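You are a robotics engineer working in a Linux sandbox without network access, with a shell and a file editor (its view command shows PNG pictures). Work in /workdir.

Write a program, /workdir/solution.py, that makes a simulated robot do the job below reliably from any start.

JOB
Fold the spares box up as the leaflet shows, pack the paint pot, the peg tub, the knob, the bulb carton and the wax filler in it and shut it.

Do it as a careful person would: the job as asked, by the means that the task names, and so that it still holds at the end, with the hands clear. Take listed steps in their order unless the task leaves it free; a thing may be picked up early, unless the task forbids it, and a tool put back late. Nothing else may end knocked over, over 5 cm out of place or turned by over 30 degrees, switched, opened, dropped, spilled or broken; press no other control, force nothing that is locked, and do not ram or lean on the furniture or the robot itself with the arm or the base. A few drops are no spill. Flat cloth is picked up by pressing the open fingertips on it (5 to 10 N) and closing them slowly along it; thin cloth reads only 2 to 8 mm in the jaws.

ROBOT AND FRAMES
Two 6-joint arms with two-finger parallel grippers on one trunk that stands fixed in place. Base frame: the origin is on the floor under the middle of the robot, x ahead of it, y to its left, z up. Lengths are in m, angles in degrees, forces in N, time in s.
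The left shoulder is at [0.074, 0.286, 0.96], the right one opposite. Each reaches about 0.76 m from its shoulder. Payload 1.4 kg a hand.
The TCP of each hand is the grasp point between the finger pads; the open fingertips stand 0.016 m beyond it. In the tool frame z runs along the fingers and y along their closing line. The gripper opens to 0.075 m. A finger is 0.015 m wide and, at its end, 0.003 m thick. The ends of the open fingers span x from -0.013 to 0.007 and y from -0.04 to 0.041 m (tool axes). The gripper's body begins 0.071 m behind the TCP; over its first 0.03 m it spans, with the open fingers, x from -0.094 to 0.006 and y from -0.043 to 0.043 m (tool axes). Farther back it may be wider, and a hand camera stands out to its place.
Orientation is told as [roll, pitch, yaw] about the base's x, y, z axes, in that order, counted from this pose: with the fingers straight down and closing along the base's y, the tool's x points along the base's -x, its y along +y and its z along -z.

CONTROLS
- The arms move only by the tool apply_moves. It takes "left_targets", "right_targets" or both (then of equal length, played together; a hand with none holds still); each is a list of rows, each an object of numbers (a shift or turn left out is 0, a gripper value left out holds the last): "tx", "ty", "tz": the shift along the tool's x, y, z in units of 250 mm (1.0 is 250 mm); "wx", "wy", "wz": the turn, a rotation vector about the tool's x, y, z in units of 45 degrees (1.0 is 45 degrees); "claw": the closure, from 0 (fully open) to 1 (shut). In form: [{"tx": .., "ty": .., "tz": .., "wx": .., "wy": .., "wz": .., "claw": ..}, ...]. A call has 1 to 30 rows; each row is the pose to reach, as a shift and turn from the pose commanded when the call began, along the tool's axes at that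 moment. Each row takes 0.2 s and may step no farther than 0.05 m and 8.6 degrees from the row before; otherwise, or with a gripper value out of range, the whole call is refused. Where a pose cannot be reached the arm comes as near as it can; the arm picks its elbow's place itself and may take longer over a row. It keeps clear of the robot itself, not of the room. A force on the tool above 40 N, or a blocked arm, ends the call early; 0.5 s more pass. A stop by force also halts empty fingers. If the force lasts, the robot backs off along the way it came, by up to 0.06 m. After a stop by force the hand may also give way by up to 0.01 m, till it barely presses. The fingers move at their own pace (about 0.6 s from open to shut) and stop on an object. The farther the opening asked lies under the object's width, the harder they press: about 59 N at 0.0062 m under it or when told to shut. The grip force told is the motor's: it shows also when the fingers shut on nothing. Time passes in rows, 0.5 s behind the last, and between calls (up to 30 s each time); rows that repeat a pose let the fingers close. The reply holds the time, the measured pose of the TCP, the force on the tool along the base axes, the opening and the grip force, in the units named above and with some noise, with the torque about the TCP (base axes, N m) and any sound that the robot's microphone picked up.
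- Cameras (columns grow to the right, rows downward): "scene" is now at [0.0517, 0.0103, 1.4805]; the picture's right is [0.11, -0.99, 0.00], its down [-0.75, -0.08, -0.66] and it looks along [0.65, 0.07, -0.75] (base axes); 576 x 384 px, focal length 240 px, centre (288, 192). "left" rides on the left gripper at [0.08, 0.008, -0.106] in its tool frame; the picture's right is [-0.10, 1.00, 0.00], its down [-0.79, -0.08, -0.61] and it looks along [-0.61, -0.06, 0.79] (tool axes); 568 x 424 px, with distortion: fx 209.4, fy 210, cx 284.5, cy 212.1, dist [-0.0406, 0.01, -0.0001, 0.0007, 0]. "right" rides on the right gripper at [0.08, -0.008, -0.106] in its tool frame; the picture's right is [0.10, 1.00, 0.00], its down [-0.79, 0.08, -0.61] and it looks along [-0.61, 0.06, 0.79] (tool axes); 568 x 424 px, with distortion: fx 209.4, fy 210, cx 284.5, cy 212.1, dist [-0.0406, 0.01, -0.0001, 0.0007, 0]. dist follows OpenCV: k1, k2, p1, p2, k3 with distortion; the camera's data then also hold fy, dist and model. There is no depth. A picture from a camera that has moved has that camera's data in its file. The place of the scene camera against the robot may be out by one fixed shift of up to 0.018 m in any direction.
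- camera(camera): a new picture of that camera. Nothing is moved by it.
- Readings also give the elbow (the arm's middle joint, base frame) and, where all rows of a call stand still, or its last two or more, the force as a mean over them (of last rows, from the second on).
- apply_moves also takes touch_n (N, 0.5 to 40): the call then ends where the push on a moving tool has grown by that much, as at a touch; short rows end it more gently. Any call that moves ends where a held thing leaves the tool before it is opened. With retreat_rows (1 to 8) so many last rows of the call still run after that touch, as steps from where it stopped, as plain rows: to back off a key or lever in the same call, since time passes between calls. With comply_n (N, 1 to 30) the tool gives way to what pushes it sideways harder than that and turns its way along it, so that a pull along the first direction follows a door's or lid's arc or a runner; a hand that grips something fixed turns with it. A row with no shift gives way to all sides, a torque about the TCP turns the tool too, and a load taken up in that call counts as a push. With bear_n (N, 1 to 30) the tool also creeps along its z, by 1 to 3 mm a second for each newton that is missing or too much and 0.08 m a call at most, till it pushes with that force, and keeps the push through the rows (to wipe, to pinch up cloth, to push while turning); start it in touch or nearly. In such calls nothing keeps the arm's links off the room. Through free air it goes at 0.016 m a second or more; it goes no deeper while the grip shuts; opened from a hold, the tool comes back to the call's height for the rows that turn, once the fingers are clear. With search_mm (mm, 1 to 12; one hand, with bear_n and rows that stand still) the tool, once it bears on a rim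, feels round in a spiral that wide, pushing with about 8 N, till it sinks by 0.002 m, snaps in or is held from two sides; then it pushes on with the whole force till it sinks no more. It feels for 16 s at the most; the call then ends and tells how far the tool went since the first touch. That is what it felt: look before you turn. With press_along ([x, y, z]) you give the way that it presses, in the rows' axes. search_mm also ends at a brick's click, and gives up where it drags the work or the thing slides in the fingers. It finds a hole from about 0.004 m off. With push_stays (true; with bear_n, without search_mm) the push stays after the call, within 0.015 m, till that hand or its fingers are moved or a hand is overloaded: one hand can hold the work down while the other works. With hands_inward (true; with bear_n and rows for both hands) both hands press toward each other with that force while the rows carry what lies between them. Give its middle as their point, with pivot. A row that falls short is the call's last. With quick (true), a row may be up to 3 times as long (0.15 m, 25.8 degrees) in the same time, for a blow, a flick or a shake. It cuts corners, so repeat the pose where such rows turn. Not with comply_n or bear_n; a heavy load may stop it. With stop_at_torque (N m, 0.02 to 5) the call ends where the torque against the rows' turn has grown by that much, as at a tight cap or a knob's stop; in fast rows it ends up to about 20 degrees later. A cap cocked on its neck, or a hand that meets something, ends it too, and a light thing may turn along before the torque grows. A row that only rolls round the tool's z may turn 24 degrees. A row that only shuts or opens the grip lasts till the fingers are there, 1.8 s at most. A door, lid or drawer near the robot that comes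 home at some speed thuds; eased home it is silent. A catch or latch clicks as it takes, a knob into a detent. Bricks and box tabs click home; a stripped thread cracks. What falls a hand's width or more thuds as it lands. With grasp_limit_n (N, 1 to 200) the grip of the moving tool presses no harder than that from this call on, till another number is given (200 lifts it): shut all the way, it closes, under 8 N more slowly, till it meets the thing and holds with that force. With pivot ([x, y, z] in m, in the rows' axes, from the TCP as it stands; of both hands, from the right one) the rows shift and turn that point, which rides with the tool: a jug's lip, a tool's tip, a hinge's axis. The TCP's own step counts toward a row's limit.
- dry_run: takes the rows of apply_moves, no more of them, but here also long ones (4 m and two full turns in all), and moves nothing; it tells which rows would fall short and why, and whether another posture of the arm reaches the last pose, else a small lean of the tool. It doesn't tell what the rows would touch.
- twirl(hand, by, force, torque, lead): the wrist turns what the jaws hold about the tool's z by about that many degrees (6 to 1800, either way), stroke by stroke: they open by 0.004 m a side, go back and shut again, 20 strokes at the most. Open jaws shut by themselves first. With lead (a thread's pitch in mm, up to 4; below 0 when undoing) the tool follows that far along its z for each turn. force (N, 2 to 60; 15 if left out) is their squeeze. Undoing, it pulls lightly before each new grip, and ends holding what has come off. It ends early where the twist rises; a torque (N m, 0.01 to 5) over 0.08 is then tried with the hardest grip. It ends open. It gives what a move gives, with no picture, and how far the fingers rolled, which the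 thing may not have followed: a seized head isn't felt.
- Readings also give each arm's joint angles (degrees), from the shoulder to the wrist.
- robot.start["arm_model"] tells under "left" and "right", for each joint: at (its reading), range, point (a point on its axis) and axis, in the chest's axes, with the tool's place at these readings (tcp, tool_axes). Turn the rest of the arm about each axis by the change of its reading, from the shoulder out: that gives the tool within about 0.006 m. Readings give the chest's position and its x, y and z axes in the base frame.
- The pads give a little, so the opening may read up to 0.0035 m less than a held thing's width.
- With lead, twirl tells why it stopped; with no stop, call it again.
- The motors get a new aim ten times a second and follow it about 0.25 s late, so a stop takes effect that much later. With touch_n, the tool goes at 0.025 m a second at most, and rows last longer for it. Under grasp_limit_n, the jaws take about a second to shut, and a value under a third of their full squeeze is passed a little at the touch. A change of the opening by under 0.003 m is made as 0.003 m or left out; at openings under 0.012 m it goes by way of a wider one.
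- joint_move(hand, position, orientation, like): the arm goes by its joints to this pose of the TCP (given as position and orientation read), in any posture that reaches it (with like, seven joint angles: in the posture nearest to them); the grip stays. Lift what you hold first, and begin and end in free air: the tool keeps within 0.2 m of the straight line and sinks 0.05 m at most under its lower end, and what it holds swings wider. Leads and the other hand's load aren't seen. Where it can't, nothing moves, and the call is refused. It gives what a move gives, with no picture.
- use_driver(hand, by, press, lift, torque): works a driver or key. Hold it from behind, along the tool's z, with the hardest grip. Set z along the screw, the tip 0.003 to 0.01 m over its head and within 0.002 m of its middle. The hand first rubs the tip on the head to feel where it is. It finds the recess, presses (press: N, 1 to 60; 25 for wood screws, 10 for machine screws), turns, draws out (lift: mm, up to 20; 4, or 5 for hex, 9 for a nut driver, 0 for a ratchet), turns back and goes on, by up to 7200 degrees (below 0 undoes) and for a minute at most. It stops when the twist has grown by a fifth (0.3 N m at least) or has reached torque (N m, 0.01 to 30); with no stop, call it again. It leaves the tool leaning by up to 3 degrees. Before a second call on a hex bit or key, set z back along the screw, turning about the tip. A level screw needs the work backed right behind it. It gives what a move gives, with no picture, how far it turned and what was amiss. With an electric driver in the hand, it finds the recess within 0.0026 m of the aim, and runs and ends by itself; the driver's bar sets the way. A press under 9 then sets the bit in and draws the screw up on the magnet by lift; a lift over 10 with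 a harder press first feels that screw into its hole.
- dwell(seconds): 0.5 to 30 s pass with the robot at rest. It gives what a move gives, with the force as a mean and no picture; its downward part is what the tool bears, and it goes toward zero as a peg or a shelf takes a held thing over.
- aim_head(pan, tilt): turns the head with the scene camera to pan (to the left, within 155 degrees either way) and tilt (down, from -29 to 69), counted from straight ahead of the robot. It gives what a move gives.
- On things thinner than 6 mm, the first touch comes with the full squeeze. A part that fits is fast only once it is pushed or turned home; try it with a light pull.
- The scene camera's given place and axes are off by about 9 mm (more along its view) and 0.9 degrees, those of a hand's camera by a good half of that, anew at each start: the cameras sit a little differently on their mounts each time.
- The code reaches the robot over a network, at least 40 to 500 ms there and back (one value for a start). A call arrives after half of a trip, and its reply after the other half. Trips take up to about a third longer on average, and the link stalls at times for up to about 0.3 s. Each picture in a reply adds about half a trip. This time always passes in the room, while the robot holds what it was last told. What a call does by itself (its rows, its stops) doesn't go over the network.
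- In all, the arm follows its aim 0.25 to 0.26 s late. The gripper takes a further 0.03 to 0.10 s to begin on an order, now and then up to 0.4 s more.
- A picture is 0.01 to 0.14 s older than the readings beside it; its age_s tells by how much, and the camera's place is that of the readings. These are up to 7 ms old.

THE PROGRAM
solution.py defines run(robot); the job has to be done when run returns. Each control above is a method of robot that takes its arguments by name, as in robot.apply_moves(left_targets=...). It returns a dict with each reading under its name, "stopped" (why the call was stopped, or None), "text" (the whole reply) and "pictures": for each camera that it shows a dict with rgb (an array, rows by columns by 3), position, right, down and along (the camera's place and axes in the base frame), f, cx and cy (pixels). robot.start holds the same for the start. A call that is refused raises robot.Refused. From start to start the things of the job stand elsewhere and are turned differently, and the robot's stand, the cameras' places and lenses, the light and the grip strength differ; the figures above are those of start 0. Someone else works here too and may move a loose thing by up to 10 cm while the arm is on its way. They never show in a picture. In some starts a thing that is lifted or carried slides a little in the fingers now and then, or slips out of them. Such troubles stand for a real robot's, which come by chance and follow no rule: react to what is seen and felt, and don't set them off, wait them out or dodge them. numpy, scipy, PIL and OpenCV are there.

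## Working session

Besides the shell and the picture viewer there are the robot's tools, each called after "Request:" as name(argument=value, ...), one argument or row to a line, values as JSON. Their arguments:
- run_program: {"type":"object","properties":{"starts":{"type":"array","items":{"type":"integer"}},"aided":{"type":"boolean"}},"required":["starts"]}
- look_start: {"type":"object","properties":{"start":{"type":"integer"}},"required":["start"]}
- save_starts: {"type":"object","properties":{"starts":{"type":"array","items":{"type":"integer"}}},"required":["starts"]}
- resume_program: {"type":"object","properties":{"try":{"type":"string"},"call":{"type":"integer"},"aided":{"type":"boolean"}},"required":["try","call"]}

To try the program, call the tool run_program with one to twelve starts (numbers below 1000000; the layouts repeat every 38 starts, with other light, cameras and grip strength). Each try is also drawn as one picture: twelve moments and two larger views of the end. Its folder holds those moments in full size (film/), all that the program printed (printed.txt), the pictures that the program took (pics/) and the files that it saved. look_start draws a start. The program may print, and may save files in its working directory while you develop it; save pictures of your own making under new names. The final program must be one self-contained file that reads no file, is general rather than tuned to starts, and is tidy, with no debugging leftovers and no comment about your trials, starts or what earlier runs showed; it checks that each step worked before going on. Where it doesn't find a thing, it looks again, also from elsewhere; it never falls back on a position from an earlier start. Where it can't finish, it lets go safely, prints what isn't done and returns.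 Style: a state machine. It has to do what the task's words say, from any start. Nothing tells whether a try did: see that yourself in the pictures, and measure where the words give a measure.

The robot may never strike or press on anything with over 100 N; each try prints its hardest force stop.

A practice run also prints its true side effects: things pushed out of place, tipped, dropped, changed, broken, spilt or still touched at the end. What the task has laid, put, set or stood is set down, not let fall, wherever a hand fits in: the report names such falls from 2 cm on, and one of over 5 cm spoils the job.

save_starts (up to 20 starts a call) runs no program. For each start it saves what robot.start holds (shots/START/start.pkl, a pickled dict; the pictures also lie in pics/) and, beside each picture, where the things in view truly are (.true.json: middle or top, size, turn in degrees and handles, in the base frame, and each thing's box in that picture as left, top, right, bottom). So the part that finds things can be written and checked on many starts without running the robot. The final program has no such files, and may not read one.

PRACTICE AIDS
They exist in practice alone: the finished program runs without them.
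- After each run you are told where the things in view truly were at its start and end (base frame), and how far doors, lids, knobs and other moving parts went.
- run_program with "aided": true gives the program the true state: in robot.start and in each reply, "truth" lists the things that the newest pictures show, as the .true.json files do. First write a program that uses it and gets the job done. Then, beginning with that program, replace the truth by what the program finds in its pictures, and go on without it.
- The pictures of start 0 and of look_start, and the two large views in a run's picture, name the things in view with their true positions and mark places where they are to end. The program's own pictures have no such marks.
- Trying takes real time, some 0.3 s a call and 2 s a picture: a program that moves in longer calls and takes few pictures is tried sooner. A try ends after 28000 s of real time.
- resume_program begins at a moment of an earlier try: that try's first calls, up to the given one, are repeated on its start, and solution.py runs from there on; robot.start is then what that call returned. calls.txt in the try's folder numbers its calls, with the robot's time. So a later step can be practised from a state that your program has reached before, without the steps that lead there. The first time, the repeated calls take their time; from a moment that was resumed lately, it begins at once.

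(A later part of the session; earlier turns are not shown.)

```bash
cd /workdir && cat src/7_performer.py src/9_job.py
```

```text
# ---------------------------------------------------------------------------------------------
# Carrying the steps out
# ---------------------------------------------------------------------------------------------

class Performer:
    """Carries steps out with the rig, and keeps track of the box."""

    def __init__(self, rig, planner, box):
        self.rig, self.planner, self.box = rig, planner, box

    def angle(self, name):
        return self.box.angles[name]

    def expect(self, angles):
        self.box = self.box.changed(angles)

    def move(self, side, poses, gap=None, step=0.02):
        self.rig.move(side, self.box.pose @ np.array(poses), gap, step)

    def travel(self, side, pose, gap=None, **load):
        """Take a hand through free air to a pose in the work frame."""
        rig, goal = self.rig, self.rig.arms[side].nearest_joints(pose)
        rig.swing(side, self.planner.route(side, rig.joints(side), goal, rig.joints(-side), self.box,
                                           **load), gap)

    def reach(self, side, pose, gap):
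        self.travel(side, self.box.pose @ pose, gap)

    def leave(self, side):
        if norm(vector_from(inv(self.rig.pose(side)) @ parked_pose(side))) > 0.06:
            self.travel(side, parked_pose(side), FULL_GAP)

    def higher_first(self):
        return sorted(SIDE_NAME, key=lambda side: -self.rig.pose(side)[2, 3])

    def withdraw(self):
        """Ease off, let go, draw back and park. A hand that is stopped tries again later."""
        rig = self.rig
        for side in SIDE_NAME:
            with contextlib.suppress(Setback):
                rig.move(side, [rig.pose(side)])
        for side in SIDE_NAME:
            if rig.grips(side):
                with contextlib.suppress(Setback):
                    rig.jaws(side, rig.gap(side) + 0.022)
        for back, aside in ((0.04, 0), (0, 0), (0, 0.04)):
            for side in self.higher_first():
                clear = shift(y=aside * side) @ backed(rig.pose(side), back)
                if rig.pose(side)[2, 3] < (0.15 if back else 0.06):
                    with contextlib.suppress(Setback):
                        rig.move(side, [clear, raised(clear, 0.06)], step=0.012)
        for side in self.higher_first() * 2:
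            with contextlib.suppress(Setback):
                self.leave(side)

    def tip(self, side):
        return (inv(self.box.pose) @ self.rig.pose(side))[:3, 3]

    def arrived(self, side, pose, within):
        if norm(self.tip(side) - pose[:3, 3]) > within:
            raise Setback(f'the {SIDE_NAME[side]} hand has slipped off the card')

    def table_offset(self, side, pose):
        """Press lightly on the table, and tell how much higher than in this pose the hand stays."""
        self.press(side, raised(pose, -0.003), 2)
        return np.clip(self.tip(side)[2] - pose[2, 3], -0.002, 0.008)

    def wait(self, seconds):
        self.rig.wait(seconds)

    def jaws(self, side, gap, force=200):
        return self.rig.jaws(side, gap, force)

    def heard(self, sound):
        """Whether there was such a sound since the hands last came clear."""
        return sound in self.rig.sounds

    def grip(self, side, reads):
        gap = self.rig.jaws(side, 0.0)
        if not reads[0] < gap < reads[1]:
            raise Setback(f'the jaws read {gap * 1000:.0f} mm where they should hold the card')

    def aims(self, side, poses, forces):
        """Where to aim a hand for it to push with these forces at these poses of the box frame."""
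        forces = np.array(forces) @ self.box.pose[:3, :3].T
        return [self.rig.arms[side].pushing(self.box.pose @ pose, force) for pose, force in zip(poses, forces)]

    def push(self, side, poses, forces, step=0.01):
        self.rig.move(side, self.aims(side, poses, forces), step=step)

    def press(self, side, pose, force):
        self.push(side, [pose], [-force * Z], 0.005)

    def follower(self, side):
        """The box gives with the hand that holds or backs it. Returns a function that notes this."""
        rest, held = self.box.pose, self.rig.pose(side)

        def follow():
            now = self.rig.pose(side)
            turned = np.degrees(vector_from(now @ inv(held))[5]) * self.rig.grips(side)
            self.box = self.box.changed(
                pose=shift(*(now - held)[:2, 3]) @ turn(Z, turned, held[:3, 3]) @ rest)
        return follow

    def lever(self, side, path, stride, most):
        """Follow a path against a crease, with no more than so many newtons. The arms are soft:
        the hand is led on from where it has got to."""
        path = np.array(path)
        points = path[:, :3, 3]
        lengths = np.r_[0, np.cumsum(norm(np.diff(points, axis=0), axis=1))]
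        tangents = unit(np.gradient(points, axis=0))
        follow, force, last = self.follower(-side), 0.0, -stride
        while True:
            follow()
            at = norm(points - self.tip(side), axis=1).argmin()
            if lengths[-1] - lengths[at] < (stride if force > most else stride / 4):
                return
            if force > most:
                raise Setback('the card does not give way')
            gain, last = (lengths[at] - last) / stride, max(last, lengths[at])
            force = max(0.0, force + np.interp(gain, (0.2, 0.9, 2), (1, 0, -1.5)))
            ahead = min(np.searchsorted(lengths, lengths[at] + stride), len(path) - 1)
            self.push(side, [path[ahead]], [force * tangents[(at + ahead) // 2]], 0.015)

    def steer(self, side, path, most):
        """Bring the fingertips to each pose in turn, against springy card, by aiming beyond it:
        by so much at the most, or more towards the lid."""
        follow, lead = self.follower(-side), np.zeros(3)
        for pose in path:
            for _ in range(4):
                self.move(side, [shift(*lead) @ pose], step=0.008)
                follow()
                miss = pose[:3, 3] - self.tip(side)
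                lead = np.clip(lead + 0.8 * miss, -most, [0.03, most, most])
                if norm(miss) < 0.002:
                    break

    def skim(self, side, path):
        """Move just over the table, where a rubbing fingertip would dig in and jam. The height is
        put right after each short step. Returns how much higher than the path the hand is aimed."""
        rise = 0.0
        for pose in path:
            self.move(side, [raised(pose, rise)])
            rise = np.clip(rise + 0.8 * (pose[2, 3] - self.tip(side)[2]), -0.004, 0.01)
        return rise

    def sink(self, side, pose):
        """Lower the hand against friction, no harder than it takes to get to the pose."""
        for force in range(0, 12, 2):
            self.press(side, pose, force)
            if self.tip(side)[2] < pose[2, 3] + 0.001:
                break
        self.move(side, [pose])

    def pinch(self, side, gap):
        """Squeeze and ease off, over and over, till the jaws come this close. Tells if they did."""
        for _ in range(12):
            if self.jaws(side, 0.0) < gap and self.rig.grip_force(side) > 42:
                return True
            self.jaws(side, self.rig.gap(side) + 0.004)
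        return False

    def look(self, side):
        """Find the box again as this hand sees it, just before the hand goes for it."""
        pictures = [self.rig.picture(side), self.rig.picture()]
        sighting = Sighting(self.box, pictures, (OWN_CAMERA, OTHER_CAMERA), 0.35)
        moved = distance_between(place_of(sighting.box.pose), place_of(self.box.pose))
        if moved > 0.03 or sighting.share < (0.4 if moved < 0.008 else 0.55):
            raise Setback('the box is not where it was')
        self.box = sighting.box

    def inspect(self, doubtful=None):
        """Find the box and how far its creases are folded, and park the hands. Returns pictures."""
        order = self.higher_first()
        for views in (watching_pose, facing_pose):
            pictures = []
            for side in order:
                self.travel(side, views(side), FULL_GAP)
            for side in order:
                pictures.append(self.rig.picture(side))
                self.leave(side)
            pictures.insert(0, self.rig.picture())
            sighting = find_box(self.box, pictures, doubtful)
            if sighting.share > 0.62:
                self.box, self.rig.sounds = sighting.box, ''
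                self.planner.room.update(pictures[0], self.box)
                return pictures
        raise Setback('the box is not to be seen')

    def slide(self, path):
        """Slide the box along a path of places, as far as the hands can without a new hold."""
        holds, reads, path = self.planner.slide_holds(self.box, path)
        for side, hold in holds.items():
            if reads:
                take(self, side, hold, 0.04, reads)
            else:
                self.reach(side, off_edge(side, hold, 0.05), FULL_GAP)
                self.look(side)
        path += (place_of(self.box.pose) - path[0]) * np.linspace(1, 0, len(path))[:, None]
        shifts = inv(self.box.pose) @ placed(*path.T)
        if reads:
            self.move(side, shifts @ hold, step=0.015)
            self.box = self.box.changed(pose=placed(*path[-1]))
            let_go(self, side, hold)
        else:
            self.slide_blank(holds, shifts)

    def slide_blank(self, holds, shifts):
        """Carry the flat blank over the table between the pads of both hands, each aimed ahead by
        what it lags. A fingertip that digs in is aimed higher, and one that floats lower."""
        for side, hold in holds.items():
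            meet_edge(self, side, hold, [0.5])
        levels = {side: self.tip(side)[2] for side in holds}
        leads = {side: np.zeros(3) for side in holds}
        for pose in self.box.pose @ np.array([*shifts, shifts[-1]]):
            self.box = self.box.changed(pose=pose)
            self.rig.move_together({
                side: self.aims(side, [shift(*leads[side]) @ hold], [[0, -4 * side, -1.5]])
                for side, hold in holds.items()}, step=0.012)
            misses = {side: hold[:3, 3] - self.tip(side) for side, hold in holds.items()}
            if misses[LEFT][1] - misses[RIGHT][1] > 0.015:  # a finger has ridden up on the card
                break
            sideways = (misses[LEFT][1] + misses[RIGHT][1]) / 2
            for side, lead in leads.items():
                digs, floats = self.rig.upward_force(side) - 5, self.tip(side)[2] - levels[side]
                rise = min(0.001 * digs, 0.006) if digs > 0 else -np.clip(floats - 0.001, 0, 0.003)
                lead[:] = np.clip(lead + [0.5 * misses[side][0], 0.5 * sideways, rise], -0.03, 0.03)
        self.rig.move_together({
            side: self.box.pose @ [off_edge(side, hold, height) for height in (0.004, 0.06)]
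            for side, hold in holds.items()}, step=0.01)


# ---------------------------------------------------------------------------------------------
# The job as a state machine: each state is a method that returns the next one
# ---------------------------------------------------------------------------------------------

# A task: a crease and the angles of it at which the task is due, its moves, and the styles in
# which these can be made, the best first.
Task = collections.namedtuple('Task', 'crease due step styles')
STANDS = 35  # from this angle on, the jaws get round a flap without a scoop


def side_task(side):
    return Task(f'{SIDE_NAME[side]} side', (-90, STANDS), partial(fold_side, side=side),
                dict(pitch=(20, 30, 8, 38, -5), along=(0, -0.04, 0.04),
                     helper_pitch=(15, 30, 0, 40), helper_along=(0, 0.035, -0.045)))


def ear_task(side, end, due=(-90, 60)):
    return Task(f'{SIDE_NAME[side]} {end} ear', due, partial(fold_ear, side=side, end=end),
                dict(pitch=(0, 10, -10, 20, -20), helper_pitch=(20,)))


def lid_flap_task(name):
    return Task(name, (-90, STANDS), partial(fold_lid_flap, name=name),
                dict(pitch=(30, 38, 20), share=(1, 0),
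                     holder=(('front', 0), ('front', 20), ('side', 5), ('side', -10))))


def further_task(name, least):
    return Task(name, (STANDS, least), partial(fold_further, name=name),
                dict(side=(LEFT, RIGHT), pitch=(30, 20, 38, 10)))


# The leaflet's steps in their order; the tasks within one step are free.
LEAFLET = [
    {f'{name} further': further_task(name, 62) for name in ('left side', 'right side')},
    {f'{name} side': side_task(side) for side, name in SIDE_NAME.items()},
    {f'{name} {end} ear': ear_task(side, end)
     for side, name in SIDE_NAME.items() for end in ('front', 'back')},
    {'front wall': Task('front wall', (-90, 18), raise_front_wall,
                        dict(side=(LEFT, RIGHT), slide=(0.09, 0.05, 0.12), pitch=(-15,)))},
    {'inner wall': Task('inner wall', None, roll_front_wall,
                        dict(side=(RIGHT, LEFT), lean=(10, 0, 20), helper_pitch=(0, -15, 15)))},
    {name: lid_flap_task(name) for name in ('lid flap', 'left lid wing', 'right lid wing')},
    {f'{name} further': further_task(name, least)
     for name, least in (('lid flap', 55), ('left lid wing', 78), ('right lid wing', 78))},
    {f'{name} back ear further': ear_task(side, 'back', (60, 74)) for side, name in SIDE_NAME.items()},
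    {'back wall': Task('back wall', (-90, 25), raise_back_wall,
                       dict(side=(LEFT, RIGHT), pitch=(20, 30), lean=(0, 20), along=(0.04,)))},
    {'packing': Task(None, None, reach_into_box,
                     dict(side=(RIGHT, LEFT), pitch=(10, 25), heading=(0, 45)))},
    {'shutting': Task('lid', (-90, 160), shut_lid,
                      dict(side=(LEFT, RIGHT), pitch=(25, 35, 15), lean=(10, 20, 0)))},
    {'pressing': Task('lid', (160, 174), press_lid,
                      dict(side=(LEFT, RIGHT), pitch=(20, 35), lean=(10, 30)))}]
TASKS = {name: task for step in LEAFLET for name, task in step.items()}
LAST_STEPS = LEAFLET[-4:]  # all that can still be done once the lid has left the table
MOST_TRIES, MOST_SETBACKS = 9, 40


class Job:
    def __init__(self, robot):
        self.rig = Rig(robot)
        self.room = self.planner = self.do = self.packer = None
        self.due = self.task = self.style = self.just_folded = None
        self.tries = collections.Counter()

    def run(self, state):
        while state:
            try:
                state = state()
            except Setback as setback:
                print(f'Setback: {setback}.')
                self.tries['setbacks'] += 1
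                state = self.recover if self.tries['setbacks'] < MOST_SETBACKS else self.give_up

    def survey(self):
        """Clear the view, and find the blank, the table's edges and what else stands there."""
        rig = self.rig
        for side, arm in rig.arms.items():
            x, y, _ = rig.pose(side)[:3, 3]
            bearing = np.degrees(np.arctan2(y - arm.foot[1], 0.25))
            lifted = shift(max(x, 0.3), y, 0.3) @ turn(Z, bearing) @ leaning(side, pitch=30)
            rig.swing(side, [arm.joints_for(lifted), arm.joints_for(parked_pose(side))], FULL_GAP)
        rig.aim_head(HEAD_PANS[self.tries['setbacks'] % len(HEAD_PANS)])
        rig.scene_error, rig.colours = np.eye(4), {}
        picture = rig.picture()
        blank, poses, _ = fit_box(search_blank(picture), [picture],
                                  np.r_[0.02, 0.02, 4, FIXED_CREASES], [(0.012, 0.015)],
                                  (0.02, 0.02, 0.01, 0.006, 0.003, 0.003))
        found, expected = agreement(blank, [picture], poses).sum(1)
        if found < max(60, 0.7 * expected):
            raise Setback('the flat blank is not to be seen')
        rig.scene_error, picture.pose = inv(picture.pose) @ poses[0], poses[0]
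        rig.colours[None] = picture.card_colours(blank)
        self.room = Room(picture, blank)
        self.planner = Planner(rig, self.room)
        self.do = Performer(rig, self.planner, blank)
        self.packer = Packer(self.do)
        for name in SPARES:
            self.packer.find(name, [picture], 0.2)
        return self.calibrate

    def calibrate(self):
        """Let each hand see the blank from all sides, to learn where the hands truly are."""
        rig, blank, sightings, fingertips = self.rig, self.do.box, [], {}
        for side in rig.arms:
            pictures = []
            for pose in self.planner.calibration_views(side, blank):
                self.do.travel(side, pose, FULL_GAP)
                pictures.append(rig.picture(side))
                sighting = sight_blank(pictures[-1], blank)
                if sighting:
                    sightings.append((side, pictures[-1], *sighting))
                    if sum(seen[0] == side for seen in sightings) == 1:
                        calibrate(rig, sightings, fingertips)
            self.do.leave(side)
            colours = [picture.colours for by, picture, *_ in sightings if by == side]
            if len(colours) < 5:
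                raise Setback('the blank was not seen often enough')
            fingertips[side], rig.colours[side] = fingertip_pixels(pictures), np.median(colours, 0)
        picture = rig.picture()
        found, expected = agreement(blank, [picture], [picture.pose]).sum(1)
        if found < 0.7 * expected:
            raise Setback('the blank was moved')
        calibrate(rig, sightings, fingertips)
        self.due = []
        return self.inspect

    def inspect(self):
        """See how far the job has got, and take up the first step that is not done."""
        pictures = self.do.inspect(self.just_folded)
        self.just_folded = None
        if self.do.box.raised_lid() < 75:
            self.packer.take_stock(pictures)
        for step in LAST_STEPS if self.do.box.raised_lid() > 25 else LEAFLET:
            self.due = [name for name in step if self.is_due(name)]
            if self.due:
                return self.position
        print('Done: the box is folded, packed and shut.')
        return None

    def is_due(self, name):
        box, task = self.do.box, TASKS[name]
        if name == 'packing':
            return len(self.packer.packed) < len(SPARES)
        if name == 'inner wall':
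            return not box.is_locked(name)
        if name.endswith('front ear') and box.raised_front() > 25:
            return False
        angle = box.raised_lid() if task.crease == 'lid' else box.angles[task.crease]
        return task.due[0] <= angle < task.due[1]

    def best_task(self, plan):
        """Of the tasks that are due, the first with ample room, or else the one with the most."""
        plans = []
        for name in self.due:
            plans.append((*plan(TASKS[name].step, TASKS[name].styles, self.do.box), name))
            if plans[-1][0] > AMPLE - 0.008:
                break
        return max(plans, key=lambda plan: plan[0])

    def position(self):
        """Slide the box to where both arms can do one of the tasks that are due."""
        room, _, self.style, self.task = self.best_task(
            partial(self.planner.choose, places=place_of(self.do.box.pose)[None]))
        if room < ENOUGH:
            slides = Slides(self.planner, self.do.box)
            best, place, _, task = self.best_task(partial(self.planner.best_place, slides=slides))
            count = self.tries[task, 'slide']
            worth_it = best - room > 0.004 + 0.002 * count or room < SCANT < best
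            if worth_it and count < 2 * MOST_TRIES:
                self.tries[task, 'slide'] += 1
                self.do.slide(slides.path(place))
                return self.inspect
        if self.style is None:
            return self.give_up
        return self.pack if self.task == 'packing' else self.fold

    def fold(self):
        """Make one fold; the next look at the box tells whether it has held."""
        self.tries[self.task] += 1
        if self.tries[self.task] > MOST_TRIES:
            return self.give_up
        self.just_folded = TASKS[self.task].crease
        self.planner.tried[TASKS[self.task].step, *self.style.values()] += 1
        TASKS[self.task].step(self.do, **self.style)
        return self.inspect

    def pack(self):
        """Move one spare into the box, or nearer to it."""
        if self.packer.missing():
            return self.seek
        name, plan = next_transfer(self.planner, self.do.box, self.packer.packed, self.style['side'])
        self.tries[name] += 1
        if self.tries[name] > 2 * MOST_TRIES:
            return self.give_up
        self.packer.transfer(name, plan)
        return self.inspect

    def seek(self):
        """Look all over the table for what is missing: with the head, then with each hand."""
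        def all_found(picture):
            return all([self.packer.find(name, [picture]) for name in self.packer.missing()])

        self.tries['seeking'] += 1
        rig = self.rig
        for side, view in self.packer.search_views():
            self.do.travel(side, view, FULL_GAP)
            found = all_found(rig.picture(side))
            self.do.leave(side)
            if found:
                break
        else:
            for pan in HEAD_PANS[::-1]:
                rig.aim_head(pan)
                all_found(rig.picture())
        if self.tries['seeking'] > 2 * MOST_TRIES or self.packer.missing():
            return self.give_up
        return self.pack

    def recover(self):
        """Let go of everything and draw back."""
        if self.due is None:
            return self.survey
        if self.task == 'inner wall' and self.do.heard('click'):
            self.do.expect(TRAY)
        self.do.withdraw()
        return self.inspect

    def give_up(self):
        """Let go of everything, and tell what is left to do."""
        if self.due is None:
            print('Not done: anything, as the blank was not found.')
            return None
        self.do.withdraw()
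        print('Not done:', ', '.join(name for name in TASKS if self.is_due(name)))
        return None


def run(robot):
    job = Job(robot)
    job.run(job.survey)
```

```bash
cd /workdir && cat src/4_rig.py && sed -n '/^def roll_front_wall/,/^def click_inner/p' src_089/6_folds.py; cat dev/build; cat tmp/x3.py; ls tries | tail -20
```

```text
# ---------------------------------------------------------------------------------------------
# The robot: moves and pictures in the work frame
# ---------------------------------------------------------------------------------------------

ROW_TURN = 7.5
HEAD_PANS, HEAD_TILT = (0, 25, -25), 62
OPEN_TIPS = np.array([[0.005, -0.0395, -0.001], [0.005, 0.0395, -0.001]])


def told_pose(data):
    """The pose that a picture's own data give for its camera."""
    pose = shift(*np.subtract(data['position'], TABLE_GUESS * Z))
    axes = np.array([data['right'], data['down'], data['along']]).T
    pose[:3, :3] = Rotation.from_matrix(axes).as_matrix()
    return pose


def between(start, end, fraction):
    change = vector_from(inv(start) @ end)
    return start @ pose_from(change * fraction)


def rows_needed(start, end, step):
    change = vector_from(inv(start) @ end)
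    return max(1, int(np.ceil(max(norm(change[:3]) / step, np.degrees(norm(change[3:])) / ROW_TURN))))


class Rig:
    """Moves the hands to where they should truly be, and takes pictures with true poses."""

    def __init__(self, robot):
        self.robot = robot
        self.reading = robot.start
        self.arms = {side: Arm(side) for side in (LEFT, RIGHT)}
        self.commanded = {side: self.read_pose(side) for side in self.arms}
        self.camera_seats = {side: inv(self.read_pose(side)) @ told_pose(robot.start['pictures'][arm.name])
                             for side, arm in self.arms.items()}
        self.scene_error = np.eye(4)
        self.colours = {}
        self.sounds = ''

    def note(self, reply):
        self.reading = reply
        self.sounds += reply['text'].partition('heard:')[2].partition('\n')[0]

    def read_pose(self, side):
        name = self.arms[side].name
        attitude = np.eye(4)
        attitude[:3, :3] = Rotation.from_euler('xyz', self.reading[f'{name}_orientation'], True).as_matrix()
        place = np.subtract(self.reading[f'{name}_position'], TABLE_GUESS * Z)
        return shift(*place) @ attitude @ DOWN @ TIP_FROM_TCP

    def joints(self, side):
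        return self.arms[side].solve(self.read_pose(side))[0]

    def pose(self, side):
        return self.arms[side].true_pose(self.joints(side))

    def aim(self, side):
        """Where the hand has been told to be; it lies beyond whatever the hand presses on."""
        arm = self.arms[side]
        return arm.true_pose(arm.solve(self.commanded[side])[0])

    def gap(self, side):
        return self.reading[f'{self.arms[side].name}_finger_gap']

    def grip_force(self, side):
        return self.reading[f'{self.arms[side].name}_grip_force']

    def grips(self, side):
        """Whether the jaws are shut on something."""
        return self.grip_force(side) > 3 and self.gap(side) > 0.001

    def upward_force(self, side):
        return self.reading[f'{self.arms[side].name}_contact_force'][2]

    def resync(self, side, share=1.0):
        """Take the measured pose for the commanded one, where that is no longer known."""
        self.commanded[side] = between(self.commanded[side], self.read_pose(side), share)

    def rows(self, side, poses, gap):
        origin, rows = inv(self.commanded[side] @ inv(TIP_FROM_TCP)), []
        for pose in poses:
            change = vector_from(origin @ pose @ inv(TIP_FROM_TCP)) / np.repeat([0.25, np.pi / 4], 3)
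            rows.append(dict(zip(('tx', 'ty', 'tz', 'wx', 'wy', 'wz'), change.tolist())))
            if gap is not None:
                rows[-1]['claw'] = float(np.clip(1 - gap / FULL_GAP, 0, 1))
        return rows

    def send(self, paths, gap=None, **options):
        """Play poses, given as readings, by one hand or both. Returns why they were stopped."""
        for first in range(0, max(map(len, paths.values())), 30):
            parts = {side: poses[first:first + 30] for side, poses in paths.items()}
            targets = {f'{SIDE_NAME[side]}_targets': self.rows(side, poses, gap)
                       for side, poses in parts.items()}
            try:
                self.note(self.robot.apply_moves(**targets, **options))
            except self.robot.Refused as refusal:
                raise Setback(f'a move was refused: {refusal}') from None
            stopped = self.reading['stopped']
            self.commanded |= {side: poses[-1] for side, poses in parts.items()}
            for side, name in SIDE_NAME.items():
                if (f'{name} hand out of reach' in self.reading['text']
                        or stopped and (side in parts or f'{name} hand' in stopped)):
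                    self.resync(side)
            shortfalls = re.findall(r'short by ([\d.]+) m', self.reading['text'])
            if stopped or any(float(shortfall) > 0.012 for shortfall in shortfalls):
                return stopped or 'out of reach'
        return None

    def move(self, side, poses, gap=None, step=0.02):
        """Move the fingertips through these poses along straight lines."""
        self.move_together({side: poses}, gap, step)

    def move_together(self, paths, gap=None, step=0.02):
        dense = {side: [self.aim(side)] for side in paths}
        for poses in zip(*paths.values()):
            legs = [(rows, rows[-1], pose) for rows, pose in zip(dense.values(), poses)]
            count = max(rows_needed(start, end, step) for _, start, end in legs)
            for rows, start, end in legs:
                rows += [between(start, end, (k + 1) / count) for k in range(count)]
        for side, rows in dense.items():
            arm = self.arms[side]
            dense[side] = arm.links(np.array([arm.nearest_joints(row) for row in rows[1:]]))[-1]
        stopped = self.send(dense, gap)
        if stopped and not self.false_alarm(stopped, gap):
            raise Setback(f'a move was stopped: {stopped}')
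        if stopped:
            nearest = norm(np.array(paths[side]) - self.pose(side), axis=(1, 2)).argmin()
            self.move_together({side: poses[nearest:] for side, poses in paths.items()}, gap, step)

    def false_alarm(self, stopped, gap):
        """Whether the robot has taken card that yields between the jaws for a lost load."""
        side = LEFT if 'left hand' in stopped else RIGHT
        on_card = self.grips(side) and self.gap(side) < 0.013
        return 'held thing' in stopped and (gap is not None or on_card)

    def swing(self, side, route, gap=None):
        """Move through a list of joint angles, evenly in the joints."""
        arm, dense = self.arms[side], []
        for start, end in zip([arm.solve(self.commanded[side])[0]] + route[:-1], route):
            fine = arm.links(np.linspace(start, end, 11))[-1]
            changes = np.array([vector_from(change) for change in inv(fine[:-1]) @ fine[1:]])
            count = 10 * max(norm(changes[:, :3], axis=1).max() / 0.04,
                             np.degrees(norm(changes[:, 3:], axis=1).max()) / ROW_TURN)
            dense += list(np.linspace(start, end, int(count) + 2)[1:])
        stopped = self.send({side: arm.links(np.array(dense + dense[-1:]))[-1]}, gap)
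        if stopped:
            raise Setback(f'the {arm.name} arm was stopped: {stopped}')
        self.resync(side, 0.3)

    def jaws(self, side, gap, force=200):
        self.send({side: [self.commanded[side]]}, gap, grasp_limit_n=force)
        return self.gap(side)

    def wait(self, seconds):
        self.note(self.robot.dwell(seconds=seconds))

    def aim_head(self, pan):
        self.note(self.robot.aim_head(pan=pan, tilt=HEAD_TILT))

    def camera_pose(self, side, joints):
        arm = self.arms[side]
        return arm.true_pose(joints) @ self.camera_seats[side] @ arm.mount

    def picture(self, side=None):
        """A picture from a hand's camera, or from the scene camera."""
        name = self.arms[side].name if side else 'scene'
        data = self.robot.camera(camera=name)['pictures'][name]
        if side:
            joints = self.arms[side].solve(told_pose(data) @ inv(self.camera_seats[side]))[0]
            picture = Picture(data, self.camera_pose(side, joints), joints)
            for way in (1, -1):
                finger = (FINGER_HULL + Y * self.gap(side) / 2) * [1, way, 1]
                picture.fingers |= picture.silhouette(carry(self.arms[side].true_pose(joints), finger))
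        else:
            picture = Picture(data, told_pose(data) @ self.scene_error)
        return picture.set_colours(self.colours[side]) if side in self.colours else picture


# ---------------------------------------------------------------------------------------------
# Calibration: the flat blank serves as the target
# ---------------------------------------------------------------------------------------------

FIXED_CREASES = [1e-3] * (len(BLANK.names) - 1)


def sight_blank(picture, blank):
    """The camera's pose as the flat blank shows it, and a weight matrix for it; or None."""
    told = picture.pose
    for x, y in itertools.product((0, 0.035, -0.035), repeat=2):
        picture.pose = shift(x, y) @ told
        picture.set_colours(picture.card_colours(blank))
        _, poses, information = fit_box(blank, [picture], np.r_[1e-6, 1e-6, 1e-4, FIXED_CREASES],
                                        [(0.03, 0.08)], (0.04, 0.04, 0.03, 0.02, 0.01, 0.005, 0.003, 0.003))
        found, expected = agreement(blank, [picture], poses).sum(1)
        if found > max(70, 0.8 * expected):
            spread = inv(information[-6:, -6:]) + np.diag(np.repeat([0.0006, 0.002], 3) ** 2)
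            return poses[0], np.linalg.cholesky(inv(spread)).T
    picture.pose = told
    return None


def fingertip_pixels(pictures):
    """Where a hand's open fingertips show: they alone stay dark in all of its pictures."""
    brightness = np.percentile([picture.rgb.mean(2) for picture in pictures], 80, axis=0)
    column, row = np.int32(pictures[0].centre) - [0, 62]
    tips = []
    for left in (column - 95, column):
        patch = cv2.resize(brightness[row:row + 100, left:left + 95].astype(np.float32), None,
                           fx=4, fy=4, interpolation=cv2.INTER_CUBIC)
        dark = patch < (np.percentile(patch[-120:], 10) + np.median(patch[:200])) / 2
        rows, columns = np.nonzero(largest_part(dark))
        end = rows < rows.min() + 10
        tips.append([left + (columns[end].mean() + 0.5) / 4 - 0.5, row + rows.min() / 4 - 0.5])
    return np.array(tips)


def calibrate(rig, sightings, fingertips):
    """Set the arms' errors from sightings (side, picture, pose, weights) and fingertip pixels."""
    def misfit(x):
        stand = pose_from(np.r_[x[:3] * 0.02, 0, 0, x[3] * 0.02])
        misfits = [x]
        for (side, arm), errors in zip(rig.arms.items(), x[4:].reshape(2, -1)):
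            arm.set_errors(ERROR_MEAN + ERROR_SPREAD * errors, stand)
            own = [sighting[1:] for sighting in sightings if sighting[0] == side]
            if not own:
                continue
            pictures, seen, weights = zip(*own)
            seen, told = np.array(seen), rig.camera_pose(side, np.array([p.joints for p in pictures]))
            turns = Rotation.from_matrix(seen[:, :3, :3] @ inv(told[:, :3, :3])).as_rotvec()
            misfits.append(np.einsum('nij,nj->ni', weights, np.c_[(seen - told)[:, :3, 3], turns]).ravel())
            if side in fingertips:
                pixels = pictures[0].project(OPEN_TIPS, rig.camera_seats[side] @ arm.mount)
                misfits.append((pixels - fingertips[side]).ravel() / 0.7)
        return np.concatenate(misfits)

    best = least_squares(misfit, np.zeros(4 + 2 * len(ERROR_MEAN)), loss='soft_l1', f_scale=3,
                         ftol=1e-4).x
    return misfit(best)[len(best):]


def roll_front_wall(do, side, lean, helper_pitch):
    """Push the front flap up and over the ears with the back of a finger, then pinch it home."""
    def inner_tip(x, z, gap, y=0.04):
        pose = shift(x, side * y, z) @ leaning(side, lean, 0, -90 * side)
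        return pose @ shift(y=-np.sign(pose[0, 1]) * gap / 2)

    def behind_edge(angle):
        cos, sin = cos_sin(angle)
        return -WALL_X - 0.1 * cos - 0.004, 0.1 * sin - 0.013

    def over_wall(angle):
        cos, sin = cos_sin(angle)
        return -0.0735 + 0.036 * sin, 0.05 + 0.036 * cos

    take_side_wall(do, -side, helper_pitch)
    do.move(-side, [wall_grip(-side, 90, helper_pitch)])
    first = min(do.angle('front wall'), 60)
    x, z = behind_edge(first)
    do.reach(side, inner_tip(x - 0.018, z + 0.05, 0), 0.0)
    path = [(x - 0.018, z)] + [behind_edge(angle) for angle in span(first, 90, 12)]
    do.move(side, [inner_tip(*at, 0) for at in path + [over_wall(0)]], step=0.012)
    do.lever(side, [inner_tip(*over_wall(angle), 0) for angle in span(-15, 45, 3)], 0.01, 14)
    path = [over_wall(65), (-0.04, 0.055), (-0.043, 0.042), (-0.044, 0.03)]
    do.steer(side, [inner_tip(*at, 0.05) for at in path], 0.028, 0.05)
    do.expect({'front wall': 90, 'wall top': 70, 'inner wall': 30})
    let_go(do, -side, wall_grip(-side, 90, helper_pitch))
    for x, z, gap in ((-0.05, 0.025, 0.04), (-0.052, 0.01, 0.036), (-0.056, -0.003, 0.029),
                      (-0.06, -0.008, 0.022), (-0.062, 0.017, 0.02)):
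        do.move(side, [inner_tip(x, z, gap, 0.03)], gap, step=0.012)
    click_inner_wall(do, side, lean)


def click_inner_wall(do, side, lean):
#!/usr/bin/env python3
"""dev/build [final] [key=value ...] [resume=RUN:CALL] [exp=file]"""
import sys,glob,base64
src=''.join(open(f).read() for f in sorted(glob.glob('/workdir/src/[0-9]*.py')))
if sys.argv[1:]!=['final']:
    opt={k:(int(v) if v.lstrip('-').isdigit() else v) for k,v in (a.split('=') for a in sys.argv[1:])}; st=''
    if 'resume' in opt:
        r,c=opt['resume'].split(':'); d=sorted(glob.glob('/workdir/runs/%s*'%r))[0]; c=int(c); import pickle,zlib
        f=max((int(f.split('_')[-1][:-4]),f) for f in glob.glob(d+'/state_*.pkl') if int(f.split('_')[-1][:-4])<=c)[1]; S=pickle.loads(zlib.decompress(open(f,'rb').read()))
        for n,side,C,*_ in pickle.load(open(d+'/moves.pkl','rb')):
            if S['n']<n<=c: S['rig']['commanded'][side]=C
        S['n']=c; st=base64.b64encode(zlib.compress(pickle.dumps(S))).decode(); print(f,S['state'])
    src+='\nOPT=%r\n'%opt+open('/workdir/dev/patch.py').read()+(open(opt['exp']).read() if 'exp' in opt else '')+'\nSTATE=%r\n'%st
compile(src,'s','exec'); open('/workdir/solution.py','w').write(src)
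def experiment(job,do,r):
    n=D.n
    for c in ('scene','left','right'): r.robot.camera(camera=c)
    P,A,tilt=true_box(n); print(fp(P),tilt,{SHORT[k]:round(v) for k,v in A.items()})
    for k,v in D.truth.items():
        if 'left' in k or k=='spares box': print(k,{a:b for a,b in v.items() if a in('centre','pivot','now','tilt','size','call','axis')})
    for s in (1,-1): print(s,np.round(inv(P)@r.pose(s),3)[:3].tolist(),r.gap(s),r.reading[SIDE_NAME[s]+'_contact_force'],r.reading[SIDE_NAME[s]+'_ft_torque'])ls: cannot access 'tries': No such file or directory
```

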